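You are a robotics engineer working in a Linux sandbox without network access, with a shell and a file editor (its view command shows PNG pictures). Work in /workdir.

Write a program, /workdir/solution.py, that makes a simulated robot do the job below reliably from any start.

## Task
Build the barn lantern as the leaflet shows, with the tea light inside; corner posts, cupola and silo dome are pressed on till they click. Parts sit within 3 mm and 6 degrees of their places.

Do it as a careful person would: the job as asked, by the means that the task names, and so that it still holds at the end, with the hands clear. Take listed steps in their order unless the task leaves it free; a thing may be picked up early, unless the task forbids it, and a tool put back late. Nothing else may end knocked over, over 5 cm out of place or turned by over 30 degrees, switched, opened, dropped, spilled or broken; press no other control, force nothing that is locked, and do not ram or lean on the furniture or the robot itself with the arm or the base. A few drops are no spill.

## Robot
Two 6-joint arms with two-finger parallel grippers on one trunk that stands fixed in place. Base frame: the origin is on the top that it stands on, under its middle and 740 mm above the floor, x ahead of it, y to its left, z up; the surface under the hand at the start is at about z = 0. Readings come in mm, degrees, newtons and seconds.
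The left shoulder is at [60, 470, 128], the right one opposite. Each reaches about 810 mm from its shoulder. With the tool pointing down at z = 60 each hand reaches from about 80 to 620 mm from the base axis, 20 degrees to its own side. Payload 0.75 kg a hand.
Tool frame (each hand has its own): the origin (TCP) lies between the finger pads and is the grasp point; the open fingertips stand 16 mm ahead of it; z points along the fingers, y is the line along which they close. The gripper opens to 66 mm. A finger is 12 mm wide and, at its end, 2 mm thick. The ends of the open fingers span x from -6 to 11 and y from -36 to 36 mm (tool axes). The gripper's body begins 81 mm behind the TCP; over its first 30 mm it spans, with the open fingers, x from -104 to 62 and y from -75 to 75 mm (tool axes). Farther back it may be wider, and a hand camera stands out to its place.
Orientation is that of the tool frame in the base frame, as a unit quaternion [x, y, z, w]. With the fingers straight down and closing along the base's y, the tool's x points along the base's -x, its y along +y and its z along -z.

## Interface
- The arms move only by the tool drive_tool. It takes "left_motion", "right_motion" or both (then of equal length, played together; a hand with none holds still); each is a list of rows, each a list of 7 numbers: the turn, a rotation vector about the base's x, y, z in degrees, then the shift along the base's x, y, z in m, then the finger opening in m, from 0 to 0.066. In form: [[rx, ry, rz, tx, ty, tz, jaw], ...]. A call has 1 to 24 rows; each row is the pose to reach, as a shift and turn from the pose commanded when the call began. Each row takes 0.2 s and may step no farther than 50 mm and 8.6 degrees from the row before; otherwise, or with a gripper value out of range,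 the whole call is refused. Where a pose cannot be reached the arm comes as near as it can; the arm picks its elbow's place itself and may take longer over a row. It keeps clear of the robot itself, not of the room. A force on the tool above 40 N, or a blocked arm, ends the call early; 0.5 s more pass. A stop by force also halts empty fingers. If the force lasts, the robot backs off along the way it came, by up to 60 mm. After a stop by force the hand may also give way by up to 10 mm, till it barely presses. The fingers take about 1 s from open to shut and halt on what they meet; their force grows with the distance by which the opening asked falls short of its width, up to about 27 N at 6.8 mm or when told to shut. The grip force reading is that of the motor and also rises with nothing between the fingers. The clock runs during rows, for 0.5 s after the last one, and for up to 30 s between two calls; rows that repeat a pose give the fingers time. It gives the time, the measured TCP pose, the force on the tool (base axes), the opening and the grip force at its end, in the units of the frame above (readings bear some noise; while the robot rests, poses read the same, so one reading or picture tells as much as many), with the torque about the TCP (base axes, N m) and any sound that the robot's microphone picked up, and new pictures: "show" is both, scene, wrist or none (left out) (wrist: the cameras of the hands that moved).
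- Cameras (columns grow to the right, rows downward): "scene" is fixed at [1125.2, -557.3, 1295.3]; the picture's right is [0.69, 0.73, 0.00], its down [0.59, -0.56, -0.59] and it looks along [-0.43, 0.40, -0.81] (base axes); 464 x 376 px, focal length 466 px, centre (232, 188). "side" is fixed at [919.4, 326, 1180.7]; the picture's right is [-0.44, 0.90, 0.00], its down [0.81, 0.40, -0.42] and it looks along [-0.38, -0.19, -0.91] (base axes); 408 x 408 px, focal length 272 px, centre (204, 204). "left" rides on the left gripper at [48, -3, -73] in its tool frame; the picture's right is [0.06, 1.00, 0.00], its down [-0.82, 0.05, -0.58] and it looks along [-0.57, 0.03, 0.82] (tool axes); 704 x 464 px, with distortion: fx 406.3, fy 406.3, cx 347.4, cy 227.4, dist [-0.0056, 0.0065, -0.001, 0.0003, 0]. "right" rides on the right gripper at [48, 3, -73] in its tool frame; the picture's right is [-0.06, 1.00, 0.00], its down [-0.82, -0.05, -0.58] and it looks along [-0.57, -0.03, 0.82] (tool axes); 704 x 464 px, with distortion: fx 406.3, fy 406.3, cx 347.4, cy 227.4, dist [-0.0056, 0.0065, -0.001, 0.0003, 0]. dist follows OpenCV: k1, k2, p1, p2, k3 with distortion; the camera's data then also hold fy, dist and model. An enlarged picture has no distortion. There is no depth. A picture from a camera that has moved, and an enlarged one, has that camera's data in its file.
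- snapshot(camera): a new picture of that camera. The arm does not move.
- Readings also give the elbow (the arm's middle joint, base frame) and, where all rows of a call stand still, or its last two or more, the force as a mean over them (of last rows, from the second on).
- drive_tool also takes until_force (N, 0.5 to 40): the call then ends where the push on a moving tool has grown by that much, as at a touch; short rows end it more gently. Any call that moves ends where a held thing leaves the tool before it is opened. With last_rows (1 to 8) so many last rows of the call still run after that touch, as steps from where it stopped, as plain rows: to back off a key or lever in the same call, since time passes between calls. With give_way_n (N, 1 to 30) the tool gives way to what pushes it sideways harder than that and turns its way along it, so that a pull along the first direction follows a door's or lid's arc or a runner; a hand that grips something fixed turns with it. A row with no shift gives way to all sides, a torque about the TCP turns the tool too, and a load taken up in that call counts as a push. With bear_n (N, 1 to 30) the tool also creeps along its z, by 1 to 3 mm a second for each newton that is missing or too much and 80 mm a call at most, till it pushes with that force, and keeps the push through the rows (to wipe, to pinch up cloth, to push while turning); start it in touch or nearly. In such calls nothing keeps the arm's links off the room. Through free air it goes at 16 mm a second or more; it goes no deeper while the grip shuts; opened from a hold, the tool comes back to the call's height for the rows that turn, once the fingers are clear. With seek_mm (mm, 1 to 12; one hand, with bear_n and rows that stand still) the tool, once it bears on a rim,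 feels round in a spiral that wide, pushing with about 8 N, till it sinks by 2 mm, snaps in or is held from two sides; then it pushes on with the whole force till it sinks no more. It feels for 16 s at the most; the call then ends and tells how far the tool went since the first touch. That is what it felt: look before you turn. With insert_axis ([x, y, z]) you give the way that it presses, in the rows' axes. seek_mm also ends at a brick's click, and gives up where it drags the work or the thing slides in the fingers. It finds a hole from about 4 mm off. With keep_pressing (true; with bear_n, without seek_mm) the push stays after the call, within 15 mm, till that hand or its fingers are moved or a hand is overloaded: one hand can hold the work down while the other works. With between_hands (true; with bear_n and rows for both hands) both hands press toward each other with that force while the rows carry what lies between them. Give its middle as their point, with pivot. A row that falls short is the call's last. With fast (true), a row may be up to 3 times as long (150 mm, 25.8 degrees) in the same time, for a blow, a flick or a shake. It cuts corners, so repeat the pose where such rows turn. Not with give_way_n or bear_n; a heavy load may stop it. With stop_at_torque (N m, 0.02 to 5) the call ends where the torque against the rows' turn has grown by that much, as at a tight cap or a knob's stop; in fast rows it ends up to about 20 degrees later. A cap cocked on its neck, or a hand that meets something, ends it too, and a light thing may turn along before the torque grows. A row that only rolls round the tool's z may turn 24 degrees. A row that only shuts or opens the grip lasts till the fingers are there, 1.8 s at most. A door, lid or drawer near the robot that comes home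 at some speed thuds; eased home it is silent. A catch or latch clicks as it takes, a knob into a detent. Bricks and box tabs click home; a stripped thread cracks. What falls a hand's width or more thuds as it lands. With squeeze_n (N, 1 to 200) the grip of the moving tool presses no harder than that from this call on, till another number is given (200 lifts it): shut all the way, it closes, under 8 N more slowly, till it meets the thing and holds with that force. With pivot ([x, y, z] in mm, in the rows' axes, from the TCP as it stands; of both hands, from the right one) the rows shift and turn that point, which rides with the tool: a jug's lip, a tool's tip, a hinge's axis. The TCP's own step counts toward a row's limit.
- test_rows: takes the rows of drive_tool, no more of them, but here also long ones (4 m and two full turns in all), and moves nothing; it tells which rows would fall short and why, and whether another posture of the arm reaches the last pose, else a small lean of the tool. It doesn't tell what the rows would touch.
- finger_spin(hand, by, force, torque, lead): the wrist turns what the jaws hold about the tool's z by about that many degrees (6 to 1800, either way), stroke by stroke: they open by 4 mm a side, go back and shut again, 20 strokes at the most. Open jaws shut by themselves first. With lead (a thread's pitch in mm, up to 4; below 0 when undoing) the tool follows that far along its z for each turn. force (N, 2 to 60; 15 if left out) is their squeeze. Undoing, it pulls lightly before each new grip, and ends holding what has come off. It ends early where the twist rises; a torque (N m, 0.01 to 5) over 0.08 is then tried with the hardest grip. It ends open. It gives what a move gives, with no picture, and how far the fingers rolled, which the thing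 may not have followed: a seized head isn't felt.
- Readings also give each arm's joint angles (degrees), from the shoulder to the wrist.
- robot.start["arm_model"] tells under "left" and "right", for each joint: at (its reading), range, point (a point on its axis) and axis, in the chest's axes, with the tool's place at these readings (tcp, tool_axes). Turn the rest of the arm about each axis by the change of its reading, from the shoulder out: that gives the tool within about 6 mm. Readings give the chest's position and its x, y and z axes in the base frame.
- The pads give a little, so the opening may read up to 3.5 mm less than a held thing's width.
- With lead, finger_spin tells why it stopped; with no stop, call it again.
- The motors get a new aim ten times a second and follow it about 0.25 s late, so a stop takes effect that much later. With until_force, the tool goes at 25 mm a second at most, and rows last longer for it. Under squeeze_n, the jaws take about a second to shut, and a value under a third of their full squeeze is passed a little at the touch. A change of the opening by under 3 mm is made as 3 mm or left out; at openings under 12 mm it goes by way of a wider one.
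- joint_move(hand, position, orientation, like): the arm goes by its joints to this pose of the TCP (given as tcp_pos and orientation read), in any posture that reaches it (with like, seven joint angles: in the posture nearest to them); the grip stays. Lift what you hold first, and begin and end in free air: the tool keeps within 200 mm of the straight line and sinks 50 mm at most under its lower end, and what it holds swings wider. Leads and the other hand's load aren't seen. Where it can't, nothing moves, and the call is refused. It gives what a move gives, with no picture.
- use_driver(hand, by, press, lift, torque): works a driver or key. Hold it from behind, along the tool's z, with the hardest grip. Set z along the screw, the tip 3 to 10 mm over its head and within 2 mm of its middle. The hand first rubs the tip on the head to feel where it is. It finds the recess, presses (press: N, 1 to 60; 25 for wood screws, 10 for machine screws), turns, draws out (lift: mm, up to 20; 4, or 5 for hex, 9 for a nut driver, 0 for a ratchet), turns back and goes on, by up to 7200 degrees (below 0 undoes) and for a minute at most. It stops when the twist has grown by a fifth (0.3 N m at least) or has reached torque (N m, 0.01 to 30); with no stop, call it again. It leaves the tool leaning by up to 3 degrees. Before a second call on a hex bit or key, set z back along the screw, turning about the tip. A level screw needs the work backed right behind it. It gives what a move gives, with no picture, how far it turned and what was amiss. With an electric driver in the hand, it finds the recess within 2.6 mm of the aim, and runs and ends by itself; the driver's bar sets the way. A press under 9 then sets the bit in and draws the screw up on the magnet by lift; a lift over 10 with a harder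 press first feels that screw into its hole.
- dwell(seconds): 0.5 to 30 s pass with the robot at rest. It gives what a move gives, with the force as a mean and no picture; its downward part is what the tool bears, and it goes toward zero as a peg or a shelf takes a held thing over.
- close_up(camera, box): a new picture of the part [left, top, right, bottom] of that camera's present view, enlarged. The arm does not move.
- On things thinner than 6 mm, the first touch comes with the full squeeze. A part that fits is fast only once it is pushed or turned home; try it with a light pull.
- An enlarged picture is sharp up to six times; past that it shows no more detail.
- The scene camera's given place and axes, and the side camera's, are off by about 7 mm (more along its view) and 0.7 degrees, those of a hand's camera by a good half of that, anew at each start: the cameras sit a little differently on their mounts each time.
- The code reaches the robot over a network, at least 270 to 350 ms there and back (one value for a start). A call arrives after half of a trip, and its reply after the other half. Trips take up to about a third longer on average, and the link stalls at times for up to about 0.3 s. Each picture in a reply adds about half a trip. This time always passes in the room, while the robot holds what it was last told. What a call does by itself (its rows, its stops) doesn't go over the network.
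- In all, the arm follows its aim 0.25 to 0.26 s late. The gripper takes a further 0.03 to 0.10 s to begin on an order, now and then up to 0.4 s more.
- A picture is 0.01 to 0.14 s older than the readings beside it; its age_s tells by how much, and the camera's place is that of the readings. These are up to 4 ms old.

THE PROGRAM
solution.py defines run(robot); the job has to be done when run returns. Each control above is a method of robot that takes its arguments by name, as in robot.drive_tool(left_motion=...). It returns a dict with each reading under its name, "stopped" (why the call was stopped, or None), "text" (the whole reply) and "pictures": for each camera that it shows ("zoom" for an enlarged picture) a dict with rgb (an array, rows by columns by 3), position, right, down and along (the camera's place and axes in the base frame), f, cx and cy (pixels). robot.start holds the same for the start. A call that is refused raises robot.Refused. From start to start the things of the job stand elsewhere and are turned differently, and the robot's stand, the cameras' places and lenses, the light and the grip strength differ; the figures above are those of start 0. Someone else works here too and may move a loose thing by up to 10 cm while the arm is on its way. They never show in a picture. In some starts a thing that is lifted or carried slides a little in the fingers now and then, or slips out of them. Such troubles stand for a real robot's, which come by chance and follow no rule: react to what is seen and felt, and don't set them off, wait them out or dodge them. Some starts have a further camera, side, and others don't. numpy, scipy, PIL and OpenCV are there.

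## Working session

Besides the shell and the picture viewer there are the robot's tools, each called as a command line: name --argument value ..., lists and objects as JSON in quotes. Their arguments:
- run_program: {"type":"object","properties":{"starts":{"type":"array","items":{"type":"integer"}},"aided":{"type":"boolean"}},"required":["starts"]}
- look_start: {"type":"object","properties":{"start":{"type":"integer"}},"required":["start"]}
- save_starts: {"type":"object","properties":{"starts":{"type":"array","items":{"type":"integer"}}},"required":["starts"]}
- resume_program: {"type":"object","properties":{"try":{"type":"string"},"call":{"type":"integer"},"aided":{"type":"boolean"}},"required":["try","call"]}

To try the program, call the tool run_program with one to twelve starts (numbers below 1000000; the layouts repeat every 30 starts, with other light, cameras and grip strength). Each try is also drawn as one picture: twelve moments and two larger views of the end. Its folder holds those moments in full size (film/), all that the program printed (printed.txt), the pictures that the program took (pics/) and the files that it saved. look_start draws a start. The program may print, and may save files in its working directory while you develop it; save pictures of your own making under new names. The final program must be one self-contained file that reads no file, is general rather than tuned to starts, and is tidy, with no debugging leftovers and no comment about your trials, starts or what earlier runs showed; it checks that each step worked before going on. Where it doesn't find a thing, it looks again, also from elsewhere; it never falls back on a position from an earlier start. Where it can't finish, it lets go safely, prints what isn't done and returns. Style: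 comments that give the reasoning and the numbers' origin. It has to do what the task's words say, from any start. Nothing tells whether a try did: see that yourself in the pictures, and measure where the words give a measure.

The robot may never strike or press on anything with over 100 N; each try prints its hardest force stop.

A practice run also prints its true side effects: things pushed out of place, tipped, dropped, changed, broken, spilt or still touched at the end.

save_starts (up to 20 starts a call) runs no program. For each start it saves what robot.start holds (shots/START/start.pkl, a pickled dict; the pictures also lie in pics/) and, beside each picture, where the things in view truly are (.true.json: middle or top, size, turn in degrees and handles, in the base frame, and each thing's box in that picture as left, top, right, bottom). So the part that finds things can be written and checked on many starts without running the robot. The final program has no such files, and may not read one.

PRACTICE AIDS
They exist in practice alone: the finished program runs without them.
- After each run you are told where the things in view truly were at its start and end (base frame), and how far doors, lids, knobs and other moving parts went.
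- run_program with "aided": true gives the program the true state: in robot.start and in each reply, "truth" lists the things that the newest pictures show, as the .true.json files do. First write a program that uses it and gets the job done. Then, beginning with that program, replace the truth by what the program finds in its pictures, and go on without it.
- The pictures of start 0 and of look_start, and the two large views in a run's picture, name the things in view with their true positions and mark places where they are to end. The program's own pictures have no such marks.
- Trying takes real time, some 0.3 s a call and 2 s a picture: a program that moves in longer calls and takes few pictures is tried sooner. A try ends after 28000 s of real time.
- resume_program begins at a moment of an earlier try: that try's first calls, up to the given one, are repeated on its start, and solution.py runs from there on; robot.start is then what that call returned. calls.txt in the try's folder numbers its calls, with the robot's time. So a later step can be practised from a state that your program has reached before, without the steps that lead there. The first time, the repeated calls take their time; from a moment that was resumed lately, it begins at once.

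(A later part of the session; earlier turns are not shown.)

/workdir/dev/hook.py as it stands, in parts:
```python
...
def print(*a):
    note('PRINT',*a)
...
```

```bash
cd /workdir && cat src/09_eyes.py
```

```text
# ----------------------------------------------------------------------------
# Finding things, and finding out where the cameras and hands truly are
# ----------------------------------------------------------------------------

SURE = 0.68                                   # agreement of a true match; chance reaches about 0.55
LIKELY, CERTAIN = 0.75, 0.85
LEVEL = (15, 15, 0.01, 0.01, 0.01, 5)         # the play of what lies flat on the table
LOOSE = (5, 5, 3, 8, 8, 15)                   # the play of a part, which may lean on a tray's edge
SEATED = (1, 1, 1, 1.5, 1.5, 1.5)
HELD = (3, 1.5, 3, 4, 10, 4)                  # in the tool's axes; a part swivels most about the closing line


def around(centre, reach, step, heights=(0,)):
    return lattice(centre[0] + steps(reach[0], step), centre[1] + steps(reach[1], step), heights)


def yawed(middle, reach, step):
    return [turn("z", middle + yaw) for yaw in steps(reach, step)]


class Eyes:
    def __init__(self, robot, bench):
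        self.bench, self.ready = bench, False
        self.scene = Camera(robot, "scene", Frame(camera_pose(robot.start["pictures"]["scene"])))
        self.lookouts = [self.scene.lens.eye]
        self.laden = {}  # a tray is easiest to know together with what stands in it
        for side, tray in bench.trays.items():
            members = [(tray.shape, np.eye(4))] + [(KIT[name].shape, T) for name, T in tray_layout(side)]
            self.laden[tray] = Frame(np.eye(4), tray, joined(members))

    def overview(self, point=None, half=0.0):
        return View(self.scene.take(point, half), self.scene.lens.camera, self.bench.screens())

    def visit(self, hand, point, distances=(300, 380), elevations=(45, 60, 75), liking=lambda q, eyes: 0):
        """Takes the hand to where it sees the point. Tells whether it found such a place."""
        q, cost, eyes = hand.viewpoints(point, distances, elevations)
        order = np.argsort(cost + np.abs((q - hand.q) / hand.PACE).max(1) / 40 - liking(q, eyes)) if len(q) else []
        free = (q[i] for i in order if hand.clearance(q[i], 66, enough=20) >= 20)
        for path in filter(None, map(hand.route, itertools.islice(free, 12))):
            with hand.trying(hand.place(path[-1])):
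                hand.follow(path)
            if hand.jaw < 66:
                hand.fingers(66)
            return True
        return False

    def survey(self, centre, reach):
        """Views of a stretch of the table, from the hand on that side and from the scene camera."""
        hand, earlier, views = self.bench.free_hand(centre), cKDTree(self.lookouts), []

        def liking(q, eyes):  # steep, near, and from elsewhere than in earlier surveys
            return (3 * unit(eyes - point)[:, 2] - np.linalg.norm(eyes - point, axis=1) / 200
                    + np.minimum(earlier.query(eyes)[0], 120) / 60)

        hand.other.park()
        for k, x in enumerate(centre[0] + np.linspace(-1, 1, int(reach[0] // 80) + 1) * 0.62 * reach[0]):
            for y in (centre[1] + np.linspace(-1, 1, max(int(reach[1] // 110), 2)) * 0.45 * reach[1])[::(-1) ** k]:
                point = np.array([x, y, 20])
                views += hand.look() if self.visit(hand, point, liking=liking) else []
        self.lookouts += [view.eye for view in views]
        hand.park()
        return views + [self.overview(np.r_[centre[:2], 20], max(reach))]

    def find_fixtures(self):
        """Finds the base, the trays and the leaflet in the scene camera's picture."""
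        bench, view = self.bench, self.overview()
        for thing, centre, reach, turns in (
                (bench.base, (510, 0), (200, 300), yawed(0, 180, 7.5)),
                (bench.leaflet, (290, 0), (150, 250), yawed(0, 33, 3)),
                *[(tray, (500, 290 * side), (180, 250), yawed(0, 36, 4)) for side, tray in bench.trays.items()]):
            body, matches = self.laden.get(thing, thing), []
            for hint in search([view], body, turns, around(centre, reach, 7), LEVEL, [], 6, 250):
                closer = self.overview(apply(hint.pose, body.shape.middle), 1.2 * body.shape.radius)
                matches += search([closer], body, yawed(yaw_of(hint.pose), 6, 2), around(hint.pose[:2, 3], (21, 21), 3),
                                  LEVEL, [], 2.5, tries=2)[:1]
                if matches[-1].agreement > SURE:
                    break
            thing.local, thing.known = max(matches, key=lambda match: match.sharpness).pose, True

    def fit_mount(self, hand, pictures):
        """A hand camera sits up to 12 mm off its told place; its own open fingers show where."""
        pair = joined((finger.shape, finger.local) for finger in gripper(None, hand.gap)[:2])
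        pair.middle = PAD
        # In the mean of several pictures, the fingers stand dark against a blur.
        grey = np.mean([picture["rgb"] for picture in pictures], axis=(0, 3))
        level = cv2.threshold(np.uint8(grey), 0, 255, cv2.THRESH_OTSU)[0]
        shadow = View(dict(pictures[0], rgb=np.dstack([np.clip(grey - level, -20, 15)] * 3)), Frame(hand.told_mount))
        match = search([shadow], Frame(np.eye(4), None, pair), [shift(0, 0, z) for z in steps(18, 2)],
                       around((0, 0), (14, 12), 1), (5, 5, 5, 0.4, 0.4, 0.4), [], 1.2)[0]
        return inv(match.pose) @ hand.told_mount

    def sight_base(self, hand, seen):
        """Looks at the base from a posture unlike those before. Returns the view and the camera's pose on the base."""
        base = self.bench.base
        if seen:
            liking = lambda q, eyes: np.linalg.norm((q[:, None] - seen) / (15, 20, 25, 40, 30, 60), axis=2).min(1)
        else:
            liking = lambda q, eyes: 3 * unit(eyes - base.middle)[:, 2]
        self.visit(hand, base.middle, (220, 300, 380)[len(seen) < 3:], (35, 50, 65, 80), liking)
        view, reach = hand.look()[0], 100 if len(seen) < 2 else 60
        places = around(base.world[:2, 3], (reach, reach), 4, (-16, 0, 16))
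        match = search([view], base, yawed(yaw_of(base.world), 9, 3), places, (20, 20, 20, 4, 4, 4),
                       self.bench.things(), 3.5, 250, 2)[0]
        return view, inv(match.pose) @ view.camera.world if match.agreement > SURE else None

    def solve_arms(self, sightings, mounts):
        """Joint offsets, foot poses, camera turns and the base's pose that explain all sightings best."""
        base, hands = self.bench.base, self.bench.hands
        spread, start = np.tile([1.5, 2, 2, 3, 3, 3, 5, 5, 2, 0.5, 0.5, 0.3, 0.3, 0.3], 2), base.local

        def misses(x):
            base.local = start @ flat(x[-3], x[-2], 0, x[-1])
            for hand, v in zip(hands, (x[:-3] * spread).reshape(2, -1)):
                foot = pose(hand.link.shoulder)
                hand.offsets, hand.root = v[:6], foot @ twist(np.r_[v[6:11], 0]) @ inv(foot)
                hand.mount.local = pose(PAD) @ twist(np.r_[0, 0, 0, v[11:]]) @ pose(-PAD) @ mounts[hand]
                hand.frame.local = hand.tool
            errors = np.array([untwist(inv(base.local) @ hand.place(q) @ hand.mount.local @ inv(camera))
                               for hand, q, camera in sightings]) / (0.4, 0.4, 0.4, 0.2, 0.2, 0.12)
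            # Gear play puts a posture off now and then; such a sighting counts for little.
            errors /= (1 + (errors ** 2).mean(1, keepdims=True) / 4) ** 0.3
            return np.r_[errors.ravel(), x[:-3]]

        self.unknowns = least_squares(misses, np.r_[self.unknowns[:-3], 0, 0, 0], xtol=1e-4, max_nfev=25).x
        return np.abs(misses(self.unknowns)[:-len(spread)]).reshape(-1, 6).max(1)

    def calibrate(self):
        """The hands are some degrees from where they are read; views of the base tell by how much."""
        bench, base, camera = self.bench, self.bench.base, self.scene.lens.camera
        for hand in bench.hands:
            hand.fingers(66)
        mounts, sightings = {hand: self.fit_mount(hand, [hand.camera.take()]) for hand in bench.hands}, []
        self.unknowns, as_seen = np.zeros(31), base.middle
        for hand in sorted(bench.hands, key=lambda hand: np.linalg.norm(hand.link.shoulder - base.middle)):
            seen, pictures, first = [], [], len(sightings)
            while len(sightings) < first + 9:
                if len(seen) == 16:
                    raise Setback(f"the {hand.name} hand doesn't see the base")
                view, sighting = self.sight_base(hand, seen)
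                seen.append(hand.q)
                pictures.append(view.picture)
                if sighting is not None:
                    sightings.append((hand, hand.q, sighting))
                    mounts[hand], before = self.fit_mount(hand, pictures), base.world
                    misses = self.solve_arms(sightings, mounts)
                    for thing in bench.leaflet, *bench.trays.values():  # the scene camera erred alike on these
                        thing.local = base.world @ inv(before) @ thing.local
            hand.park()
            if np.median(misses[first:]) > 3:
                raise Setback(f"the {hand.name} hand's views of the base don't agree")
        told = camera.local
        swing = np.degrees(np.cross(unit(as_seen - told[:3, 3]), unit(base.middle - told[:3, 3])))
        camera.local = pose(told[:3, 3], (twist(np.r_[0, 0, 0, swing]) @ told)[:3, :3])
        if agreement(fit([self.overview(base.middle, 130)], [base], {camera: (7, 7, 15, 0.7, 0.7, 0.7)},
                         bench.things(), (6, 3, 1.5)), base) < SURE:
            raise Setback("the cameras don't agree on where the base stands")

    def locate(self, part, views, centre, reach, ruled_out=()):
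        """Seeks a part in these views, in every way that it can lie. Returns the agreement; 0 if not found."""
        kind, things = part.kind, [thing for thing in self.bench.things() if thing is not part]
        others = [Frame(thing.world, None, thing.shape) for thing in things]  # with no margins, as it may touch them
        places = around(centre, reach, 4 if kind.shape.radius > 45 else 3)
        raised = places + self.bench.ground(places)[:, None] * UP
        # It may sit in a holder or in a seat, which the shapes have no holes for.
        homes = [tray.world @ T for side, tray in self.bench.trays.items() for name, T in tray_layout(side)
                 if name == part.name] + [seat.world for seat in self.bench.next_seats() if seat.name == part.name]
        matches = [search(views, part, [T], np.zeros((1, 3)), SEATED, others, 1.5)[0] for T in homes]
        taken = [thing.middle for thing in things if thing.name == part.name] + list(ruled_out)
        anew = lambda match: all(np.linalg.norm(apply(match.pose, kind.shape.middle) - at) > 8 for at in taken)
        leaning = [(turn("y", 18), places)] * (kind.ways == Kind.ROUND)  # with one side on a tray's edge
        if kind.hue:  # it is sought where most views show its colour, then where any does, then everywhere
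            rounds = [(0.45, CERTAIN), (0.01, CERTAIN), (0, LIKELY)]
        else:         # the dome's outline is much the same whichever way it lies, so a near search tries them all
            rounds = [(0, CERTAIN if max(reach) > 150 else 1)]
        for (share, enough), (R, spots) in itertools.product(rounds, [(R, raised) for R in kind.rests] + leaning):
            if any(match.agreement > enough for match in filter(anew, matches)):
                break
            ways = kind.ways if abs(R[2, 2]) > 0.99 else 1
            yaws = np.arange(0, 360 / ways, max(5, min(15, 320 // kind.shape.radius)))
            turns = [resting(kind.shape, turn("z", yaw) @ R) for yaw in yaws]
            if share:
                spots = spots[coloured(views, spots + apply(turns[0], kind.shape.middle), kind.hue, share, others)]
            if len(spots):
                matches += [match for match in search(views, part, turns, spots, LOOSE, others, 2.5, 200)
                            if separation([Frame(match.pose, None, kind.shape)], others) > -4.5]
        best = max(filter(anew, matches), key=lambda match: match.sharpness * match.agreement, default=None)
        part.known = bool(best and best.agreement > SURE)
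        if part.known:
            part.put(best.pose)
        return best.agreement if part.known else 0.0

    def take_stock(self):
        """Finds everything on the table."""
        bench, camera = self.bench, self.scene.lens.camera
        camera.local = camera_pose(self.scene.lens.picture)
        with bench.keeping_high():
            bench.leaflet.grow = 40  # before the calibration, a hand may be that far off
            bench.park()
            self.find_fixtures()
            self.calibrate()
            self.find_fixtures()
            bench.leaflet.grow = 20
            views = sum((self.survey(tray.middle - (45, 0, 0), (250, 220)) for tray in bench.trays.values()), [])
        bench.leaflet.grow, self.ready = 8, True
        fixtures = [bench.base, bench.leaflet, *self.laden.values()]
        free = dict.fromkeys([bench.base, bench.leaflet, *bench.trays.values()], LEVEL)
        fit(views, fixtures, {**free, **cameras_of(views), camera: (5, 5, 10, 0.3, 0.3, 0.3)}, fixtures, (4, 2, 1))
        for side, tray in bench.trays.items():
            for name, holder in tray_layout(side):
                part = next(part for part in bench.loose(name) if not part.known)
                share, part.local = refit(views, part, tray.world @ holder, SEATED, bench.things(), (2.5, 1))
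                part.known = share > SURE
        unsure = [part for part in sorted(bench.parts, key=lambda part: -part.shape.radius)
                  if not part.known and self.locate(part, views, (470, 0), (280, 620)) < CERTAIN]
        for part in sorted(unsure, key=lambda part: part.known):
            with contextlib.suppress(Setback):  # it is sought again when it is needed
                if not (part.known and self.check_part(bench.free_hand(part.middle), part)):
                    self.seek(part)

    def close_looks(self, hand, bodies, count=2, elevations=(20, 35, 50, 65)):
        """Whole and enlarged views of these bodies, from where they are hidden least and from unlike sides."""
        points = np.vstack([apply(b.world, b.shape.cloud[::len(b.shape.cloud) // 25]) for b in bodies])
        centre = (points.min(0) + points.max(0)) / 2
        hiders = [thing for thing in self.bench.things() if thing not in bodies] + hand.other.bodies()[:5]
        views = []

        def liking(q, eyes):
            spots, index = np.unique(eyes.round(1), axis=0, return_inverse=True)
            shown = unhidden(np.tile(points, (len(spots), 1)), np.repeat(spots, len(points), 0), hiders)
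            shown = shown.reshape(len(spots), -1).mean(1)
            across = [np.linalg.norm(np.cross(unit(spots - centre), unit(view.eye - centre)), axis=1) for view in views]
            across = np.min(across, axis=0) if views else 0
            return (5 * shown / max(shown.max(), 0.1) + 4 * across
                    - np.linalg.norm(spots - centre, axis=1) / 200 - 2 * unit(spots - centre)[:, 2] ** 4)[index.ravel()]

        for _ in range(count):
            if self.visit(hand, centre, (180, 240, 320, 400), elevations, liking):
                views += self.look_at(hand, bodies)
        return views

    def inspect(self, hand, bodies):
        """Close looks from this hand, or else from the other one, or at least from the scene camera."""
        for looker in hand, hand.other:
            if not looker.load:
                looker.other.park()
                if views := self.close_looks(looker, bodies, elevations=(30, 45, 60, 75)):
                    return views
        return [self.overview(bodies[0].middle, 130)]

    def look_at(self, hand, bodies):
        corners = np.vstack([apply(body.world, body.shape.corners) for body in bodies])
        centre = (corners.min(0) + corners.max(0)) / 2
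        return hand.look(centre, (1000, np.linalg.norm(corners - centre, axis=1).max() + 8))

    def take_aim(self, views, part):
        """Sets the place of a hand's camera right by the part that it shows. Tells whether the part may be there."""
        camera, others = views[0].camera, [thing for thing in self.bench.things() if thing is not part]
        shifts = around((0, 0), (7, 7), 0.5) @ camera.world[:3, :3].T
        off = shifts[scan(views, part, part.world, shifts, 0.6, others).argmax()]
        camera.parent.put(pose(-off) @ camera.parent.world)
        return not refuted(fit(views, [part], cameras_of(views), others, (3, 1.2, 0.6)), part, below=0.5)

    def find_lantern(self, views, reach, yaw):
        """Seeks the base with all that stands on it, within so many mm and degrees. Tells whether it is found."""
        base, lantern = self.bench.base, self.bench.lantern()
        whole = Frame(base.world, None, joined((thing.shape, inv(base.world) @ thing.world) for thing in lantern))
        match = search(views, whole, yawed(yaw_of(base.world), yaw, 3), around(base.middle, (reach, reach), 4), LEVEL,
                       [thing for thing in self.bench.things() if thing not in lantern], 3, tries=3)[0]
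        if match.agreement > SURE:
            base.put(match.pose)
        return match.agreement > SURE

    def check_base(self, hand):
        """Looks closely where the base stands; from afar first, if it may have been moved."""
        bench, base = self.bench, self.bench.base
        if base.doubted:
            bench.park()
            self.find_lantern([self.overview(base.middle, 260)], 130, 180)
        views = self.inspect(hand, bench.lantern())
        base.doubted = not (self.find_lantern(views, 20, 12) or self.find_lantern(views, 130, 180))
        if base.doubted:
            raise Setback("the base is not to be seen")

    def gauge(self, views, part, seat=None):
        """Measures a part near where it is believed to be. Tells whether it is seen.

        With a seat, the lantern is fitted along with it, so that the cameras' errors cancel between them.
        """
        bench, holder, free = self.bench, part.parent, cameras_of(views)
        lantern = bench.lantern() if seat and seat.parent else []
        if lantern:
            free.update({**dict.fromkeys(seat.parent.chain(), SEATED), bench.base: np.divide(LEVEL, 5)})
        centre = holder.world @ pose(PAD) if holder else pose(part.middle)

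        def trial(T):
            before, pivot = {frame: frame.local for frame in (part, *free)}, Frame(centre)
            part.put(T, pivot)
            report = fit(views, [part, *lantern], {pivot: HELD if holder else LOOSE, **free}, bench.things(),
                         (5, 2.5, 1.2, 0.6))
            part.put(part.world, holder)
            after = {frame: frame.local for frame in before}
            for frame in before:
                frame.local = before[frame]
            return report, after

        report, poses = trial(part.world)
        if refuted(report, *lantern, below=SURE):
            bench.base.doubted = not self.find_lantern(views, 20, 12)
            if bench.base.doubted:
                raise Setback("the base is no longer where it was")
            report, poses = trial(part.world)
        if agreement(report, part) < CERTAIN:  # it may have slid and swivelled, in the fingers or on the table
            plane = centre @ turn("x", 90 if holder else 0)
            swivels = yawed(0, 25, 5) + [turn("x", skew) for skew in (-15, -10, -5, 5, 10, 15) if holder]
            turns = [plane @ R @ inv(plane) @ part.world for R in swivels]
            places = around((0, 0), (14, 14), 2) @ plane[:3, :3].T
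            other = trial(search(views, part, turns, places, SEATED, bench.things(), 2, tries=3)[0].pose)
            if agreement(other[0], part) > agreement(report, part) + 0.04:
                report, poses = other
        seen = agreement(report, part) > SURE
        for frame in poses if seen else ():
            frame.local = poses[frame]
        return seen

    def check_part(self, hand, part):
        """Looks closely how a loose part lies. Tells whether it is about where it was believed to be."""
        views = self.inspect(hand, [part])
        seen = self.gauge(views, part)
        if not seen and self.locate(part, views, part.middle, (21, 21)) > LIKELY:
            seen = self.gauge(views, part)
        part.known, part.doubted = True, not seen
        if part.kind.ways == Kind.ROUND:  # turned so that one of its pinches closes level
            part.put(part.world @ turn("z", np.degrees(np.arctan2(part.world[2, 1], part.world[2, 0]))))
        return not part.doubted

    def seek(self, part):
        """Looks for a part that has fallen or been moved: around where it was last, then all over the table."""
        bench = self.bench
        stretches = [((430, y), (300, 330)) for y in sorted((-330, 330), key=lambda y: abs(y - part.middle[1]))]
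        for centre, reach in [(part.middle, (130, 130))] * bool(part.known) + stretches:
            bench.park()
            with bench.keeping_high():
                views = self.survey(centre, reach)
            ruled_out = []
            while len(ruled_out) < 3 and self.locate(part, views, centre, reach, ruled_out):
                ruled_out.append(part.middle)
                if self.check_part(bench.free_hand(part.middle), part):
                    return
        part.known = part.doubted = False
        raise Setback(f"the {part.name} is not to be seen")

    def check_tray(self, tray):
        """A tray is light and may have been pushed, with all that is on it. Returns the view of it."""
        bench, view = self.bench, self.overview(tray.middle - (30, 0, 0), 220)
        match = search([view], tray, yawed(yaw_of(tray.world), 6, 1.5), around(tray.middle, (21, 21), 3), LEVEL,
                       bench.things(), 3, tries=2)[0]
        if match.agreement > LIKELY and np.abs(apply(match.pose - tray.world, tray.shape.corners)).max() > 4:
            for part in bench.loose():
                if (np.abs(apply(inv(tray.world), part.middle)[:2]) < tray.shape.high[:2]).all():
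                    part.put(match.pose @ inv(tray.world) @ part.world)
            tray.put(match.pose)
        return view

    def watch(self, views):
        """Follows what somebody has moved, lest a hand runs into it. Tells whether anything was moved."""
        bench, moved = self.bench, False
        for part in [part for part in bench.loose() if part.known and part.kind.stands]:
            before, middle = part.local, part.middle
            gone = refuted(fit(views, [part], {part: (3, 3, 3, 2, 2, 2)}, bench.things(), (4, 2)), part)
            if gone and self.locate(part, [*views, self.overview(middle, 150)], middle, (130, 130)) > LIKELY \
                    and np.linalg.norm(part.middle - middle) > 8:
                moved = part.doubted = True
            else:
                part.local, part.known = before, True
        return moved
```

```bash
cd /workdir; ls dev; cat dev/hook.py
```

```text
aimtest.py
bench.py
cache.py
cal1.py
cal2.py
cal3.py
calls.py
cases.py
dims.py
e1.py
e10.py
e2.py
e3.py
e4.py
e5.py
e5b.py
e6.py
e7.py
e8.py
e9.py
fake.py
fixtest.py
hook.py
lib.py
lie.py
loc.py
m1.py
meas.py
mkcases.py
mkover.py
moves.py
rec.py
replay.py
resume.py
sim.py
slides.py
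squeeze.py
stock.py
sub.py
truth.py
views.py
x0.py
x1.py
x2.py


# ======== dev hooks ========
import pickle,time,traceback,sys,base64,zlib,os
np.set_printoptions(precision=2,suppress=True,linewidth=200)
NAMES={'barn yard base':'base','barn rear wall':'rear wall','led tea light':'tea light','barn silo':'silo','barn door wall':'door wall','barn cupola':'cupola','picket fence':'fence','fish weather vane':'vane','barn side wall':'side wall','silo dome':'dome','barn corner post':'post','barn roof':'roof'}
RESUME=None; STOP_AFTER=None; LINES=[]
def angle_between(a,b): return np.degrees(np.arccos(np.clip(unit(a)@unit(b),-1,1)))
def note(*a):
    LINES.append('%4d %6.1f '%(len(R.log)-1+R.n0,R.log[-1].get('clock') or R.clock)+' '.join('%.2f'%x if isinstance(x,float) else str(x) for x in a))
class Rec:
    def __init__(s,r): s.r=r; s.start=r.start; s.Refused=r.Refused; s.log=[]; s.tag=None; s.truth=[]; s.n0=0; s.clock=0; s.states={}; s.add('start',r.start,{})
    def add(s,what,r,k):
        d={a:b for a,b in r.items() if a!='pictures'}; d['pics']={c:{a:b for a,b in p.items() if a!='rgb'} for c,p in (r.get('pictures') or {}).items()}
        d.update(what=what,n=len(s.log),args=k,tag=s.tag,cam=k.get('camera'),wall=time.time(),cpu=time.process_time()); s.log.append(d)
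        s.clock=r.get('clock') or s.clock
        if r.get('truth') and d['pics']: s.truth=r['truth']+[t for t in s.truth if t['name'] not in [u['name'] for u in r['truth']]]
        if len(s.log)>1:
            if r.get('stopped'): note('STOP',r['stopped'])
            for l in r.get('text','').split('\n'):
                if any(w in l.lower() for w in ('sound','click','thud','crack','heard','short')): note('TEXT',l[:200])
        return r
    def __getattr__(s,n): return lambda **k: s.add(n,getattr(s.r,n)(**k),k)
    def save(s): pickle.dump(s.log,open('log.pkl','wb')); pickle.dump(s.states,open('states.pkl','wb')); open('notes.txt','w').write('\n'.join(LINES)+'\n')
def terr(p):
    c=[t for t in R.truth if NAMES.get(t['name'])==p.name]
    if not c: return '-'
    t=min(c,key=lambda t:np.linalg.norm(p.middle-t['centre']))
    return 'err %s tilt %.0f/%s'%((p.middle-t['centre']).round(1),angle_between(p.world[:3,2],UP),t.get('tilt'))
def overlay(name,views,seen,bodies):
    ims=[]
    for v in views:
        im=np.zeros((464,704,3),'u1'); im[:v.size[1],:v.size[0]]=v.rgb[:464,:704,::-1]
        for b in seen:
            for u in v.outline(b,bodies,6,2000)[1]: cv2.circle(im,tuple(int(round(a*16)) for a in u),12,(0,255,255) if b is seen[0] else (255,255,0),-1,cv2.LINE_AA,4)
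        ims.append(im)
    if ims: cv2.imwrite('ov_%04d_%s.jpg'%(len(R.log)-1+R.n0,name.replace(' ','')),np.hstack(ims))
def wrap_method(cls,name,before=None,after=None):
    f=getattr(cls,name)
    def g(s,*a,**k):
        c=before(s,*a,**k) if before else None
        r=f(s,*a,**k)
        if after: after(s,r,c,*a,**k)
        return r
    setattr(cls,name,g)
def rel(part,seat): return untwist(inv(seat.world)@seat.alike(part.world))
SH=[]
_agreement=agreement
def agreement(*a):
    SH.append(_agreement(*a)); return SH[-1]
def a_gauge(s,r,c,views,part,seat=None,*a,**k):
    s.share,s.tries=max(SH),len(SH)
    P=part.parent.world@pose(PAD) if part.parent else pose(part.middle)
    note('  gauge',part.name,'' if r else 'FAILED','ag',float(s.share),'v%d'%len(views),'t%d'%s.tries,'chg',untwist(inv(P)@part.world@inv(c[0])@P).round(1),terr(part),*(('seat',rel(part,seat).round(1),'base',untwist(inv(c[1])@s.bench.base.world)[[0,1,5]].round(1)) if seat else ()))
    overlay(part.name,views[1::2],[part]+(s.bench.lantern() if seat else []),s.bench.things())
wrap_method(Eyes,'gauge',lambda s,v,p,*a,**k:(p.world,s.bench.base.world,SH.clear()),a_gauge)
wrap_method(Eyes,'take_stock',None,lambda s,r,c:note('stock',*['%s:%s'%(p.name,terr(p) if p.known else 'UNKNOWN') for p in s.bench.parts if not p.known or p.kind.stands],*[(h.name,h.offsets.round(1).tolist()) for h in s.bench.hands]))
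wrap_method(Eyes,'check_base',lambda s,*a:s.bench.base.world,lambda s,r,c,*a:note('  base at',s.bench.base.middle.round(),round(yaw_of(s.bench.base.world)),'chg',untwist(inv(c)@s.bench.base.world).round(1),terr(s.bench.base)))
wrap_method(Eyes,'locate',None,lambda s,r,c,p,*a:note('  locate',p.name,r,p.middle.round(),terr(p)))
wrap_method(Builder,'pick',lambda s,h,p,g:p.world,lambda s,r,c,h,p,g:note('  picked',p.name,'gap',h.gap,'off',untwist(inv(c@g.tool@pose(PAD))@h.tool@pose(PAD))[:3].round(1)))
def b_carry(s,p): note('CARRY',p.part.name,p.hand.name,'cost',float(p.cost),'slant',round(angle_between(p.grasp.tool[:3,2],-UP)),'from',p.part.middle.round(),'to',p.seat.middle.round(),'' if p.seat.parent else 'DETOUR')
def a_carry(s,r,c,p):
    if STOP_AFTER and STOP_AFTER(s,p): raise KeyboardInterrupt
wrap_method(Builder,'carry_out',b_carry,a_carry)
TRACE=None
def tr(s,push=0): TRACE.append('(%.1f %.1f %.1f%s)'%(*(apply(s.tool,TRACE[0][1])-apply(*TRACE[0])),' p%.0f'%push if push else ''))
def b_lower(s,home,at,*a):
    global TRACE; TRACE=[(home,at)]; tr(s)
def a_lower(s,r,c,*a):
    global TRACE; T=TRACE[1:]; note('  sink','CLICK'*s.bench.clicked,*(T if len(T)<8 else T[:2]+['..%d..'%(len(T)-6)]+T[-4:]),'f%.0f'%s.force[2]); TRACE=None
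def a_follow(s,r,c,path,push=0,**k):
    if TRACE: tr(s,push)
wrap_method(Hand,'sink',b_lower,a_lower); wrap_method(Arm,'follow',None,a_follow)
def state(B):
    b=B.bench; st=dict(R.start0); st['pictures']={c:{**{k:v for k,v in p.items() if k!='rgb'},'shape':np.shape(p['rgb'])} for c,p in st['pictures'].items()}; st.pop('truth',0)
    return dict(start=st,clock=R.clock,hands=[{k:getattr(h,k) for k in ('offsets','root','learnt','aim','aim_known','jaw','q','gap')}|{'m':h.mount.local} for h in b.hands],scene=B.eyes.scene.lens.camera.local,
        things=[(t.world,t.known) for t in (b.base,b.leaflet,*b.trays.values(),*b.parts)],seats=[(b.parts.index(x.part),x.clicked) if x.part else None for x in b.seats])
def restore(B,S):
    b=B.bench; B.eyes.ready=True
    for h,d in zip(b.hands,S['hands']):
        for k,v in d.items(): setattr(h,k,v)
        h.mount.local=d['m']; h.frame.local=h.tool
    B.eyes.scene.lens.camera.local=S['scene']
    for t,(T,k) in zip((b.base,b.leaflet,*b.trays.values(),*b.parts),S['things']): t.put(T); t.known=k
    for x,i in zip(b.seats,S['seats']):
        if i is not None: x.clicked=i[1]; x.fill(b.parts[i[0]])
def b_fill(s,seats,*a):
    if s.eyes.ready: R.states[len(R.log)-1+R.n0]=pickle.loads(pickle.dumps(state(s))); note('STEP',seats[0].name,len(seats)); R.save()
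wrap_method(Builder,'look_round',b_fill); wrap_method(Eyes,'take_stock',None,lambda s,r,c:b_fill(BB[0],s.bench.next_seats())); BB=[]; wrap_method(Builder,'__init__',lambda s,*a:BB.append(s))
wrap_method(Eyes,'calibrate',None,lambda s,r,c:note('CAL',r,MISS[0].round(1)))
MISS=[np.zeros(1)]
wrap_method(Eyes,'solve_arms',None,lambda s,r,c,*a:MISS.__setitem__(0,r))
def a_tray(s,r,c,tray):
    if not np.allclose(c,tray.world):
        t=[t for t in R.truth if 'tray' in t['name']]
        t=min(t,key=lambda t:np.linalg.norm(tray.middle[:2]-np.array(t['centre'])[:2])) if t else None
        note('TRAY',untwist(inv(c)@tray.world).round(1),'err now',(tray.middle-t['centre']).round(1) if t else '-','ag',float(SH[-1]) if SH else 0.)
        overlay('tray',[r],[tray],s.bench.things())
wrap_method(Eyes,'check_tray',lambda s,t:t.world,a_tray)
wrap_method(Builder,'aim_at',None,lambda s,r,c,h,p:note('  aim',p.name,(apply(r,p.shape.middle)-p.middle).round(1),'pts %d %.2f'%AIM[0]))
AIM=[(0,0)]
_refuted=refuted
def refuted(rep,*b,**k):
    if k.get('below')==0.5: n,h=tally(rep,b); AIM[0]=(n,h/n)
    return _refuted(rep,*b,**k)
wrap_method(Eyes,'seek',lambda s,p:note('SEEK',p.name))
wrap_method(Builder,'press_home',lambda s,x:note('PRESS',x.name))
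wrap_method(Builder,'confirm',None,lambda s,r,c,h,p,x,**k:note('DONE',p.name,'clicked' if x.clicked else untwist(inv(x.home)@x.local).round(1)))
wrap_method(Builder,'finish',None,lambda s,r,c:_print('seats',sum(x.done for x in s.bench.seats),'setbacks',sum('Setback' in l for l in LINES)))
_print=print
def print(*a):
    note('PRINT',*a)
_run=run
def run(robot):
    global R
    R=Rec(robot)
    if RESUME:
        SS=pickle.loads(zlib.decompress(base64.b64decode(RESUME)))
        n0,S=min(SS,key=lambda x:abs(x[1]['clock']-robot.start['clock']))
        R.n0=n0; st=dict(S['start']); st['pictures']={c:dict(p,rgb=np.zeros(p['shape'],'u1')) for c,p in st['pictures'].items()}; R.start=st
        _init=Builder.__init__
        def init(B,r): _init(B,r); restore(B,S)
        Builder.__init__=init
    R.start0=R.start
    try: _run(R)
    except KeyboardInterrupt: pass
    except Exception as e: note('EXC',*[f.name+':'+f.line[:50] for f in traceback.extract_tb(e.__traceback__)[-4:] if f.name!='g'],repr(e)); _print('EXC',repr(e))
    finally: R.save(); _print('MB',__import__('resource').getrusage(0).ru_maxrss//1024,'cpu %.0f wall %.0f'%(time.process_time(),R.log[-1]['wall']-R.log[0]['wall']))
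```

```bash
cd /workdir && cat > tmp/m171.py <<'E'
import sys,glob,cv2,numpy as np,os
run=sys.argv[1]; t0,t1=float(sys.argv[2]),float(sys.argv[3]); out=sys.argv[4]; kinds=sys.argv[5].split(',') if len(sys.argv)>5 else None
T={int(l.split()[0]):float(l.split()[1]) for l in open(run+'/calls.txt')}
fs=[]
for f in sorted(glob.glob(run+'/pics/*.png'),key=lambda f:int(os.path.basename(f).split('_')[0])):
    b=os.path.basename(f)[:-4]; n=int(b.split('_')[0])
    if t0<=T.get(n,0)<=t1 and (not kinds or b.split('_')[1] in kinds): fs.append((f,b,T.get(n,0)))
print(len(fs))
if len(fs)>30: fs=[fs[int(i)] for i in np.linspace(0,len(fs)-1,30)]
ims=[]
for f,b,t in fs:
    im=cv2.resize(cv2.imread(f),(320,220),interpolation=cv2.INTER_AREA); cv2.putText(im,'%s %.0f'%(b,t),(3,14),0,0.5,(0,255,255),2); ims.append(im)
while len(ims)%5: ims.append(ims[0]*0)
cv2.imwrite(out,np.vstack([np.hstack(ims[i:i+5]) for i in range(0,len(ims),5)]))
E
python3 tmp/m171.py runs/041_start171 400 560 tmp/a171.jpg; python3 tmp/m171.py runs/041_start171 1560 1900 tmp/b171.jpg; awk '$2>1590 && $2<1900' runs/041_start171/calls.txt | awk '{printf "%s:%d:%s ", $1,$2,substr($4,1,1)} END{print ""}'
```

```text
24
49
752:1590:d 753:1590:s 754:1591:c 755:1596:d 756:1596:s 757:1597:c 758:1624:d 759:1626:d 760:1627:s 761:1627:c 762:1633:d 763:1636:d 764:1637:s 765:1637:c 766:1643:d 767:1649:d 768:1650:d 769:1650:s 770:1651:c 771:1653:d 772:1654:d 773:1655:d 774:1656:d 775:1656:s 776:1657:c 777:1659:d 778:1660:d 779:1661:d 780:1662:d 781:1664:d 782:1665:d 783:1666:d 784:1667:d 785:1668:d 786:1670:d 787:1674:d 788:1676:d 789:1682:d 790:1682:s 791:1683:c 792:1689:d 793:1690:d 794:1691:s 795:1691:c 796:1692:s 797:1692:s 798:1700:d 799:1703:d 800:1709:d 801:1710:d 802:1711:c 803:1717:d 804:1717:s 805:1718:s 806:1723:d 807:1724:s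 808:1724:s 809:1735:d 810:1739:d 811:1740:d 812:1742:d 813:1743:d 814:1745:d 815:1746:d 816:1748:d 817:1749:d 818:1750:d 819:1752:d 820:1753:d 821:1755:d 822:1756:d 823:1757:d 824:1758:d 825:1760:d 826:1761:d 827:1762:d 828:1764:d 829:1765:d 830:1767:d 831:1768:d 832:1770:d 833:1771:d 834:1773:d 835:1774:d 836:1776:d 837:1777:d 838:1779:d 839:1780:d 840:1781:d 841:1784:d 842:1787:d 843:1787:c 844:1794:d 845:1795:d 846:1796:d 847:1797:s 848:1797:s 849:1803:d 850:1805:d 851:1805:s 852:1805:s 853:1816:d 854:1816:c 855:1823:d 856:1824:d 857:1824:s 858:1825:s 859:1831:d 860:1832:d 861:1832:s 862:1833:s 863:1843:d 864:1843:c 865:1850:d 866:1851:d 867:1851:s 868:1852:s 869:1858:d 870:1859:d 871:1860:s 872:1860:s 873:1871:d 874:1871:c 875:1878:d 876:1879:d 877:1879:s 878:1880:s 879:1886:d 880:1887:d 881:1887:s 882:1888:s 883:1898:d 884:1899:c 
```

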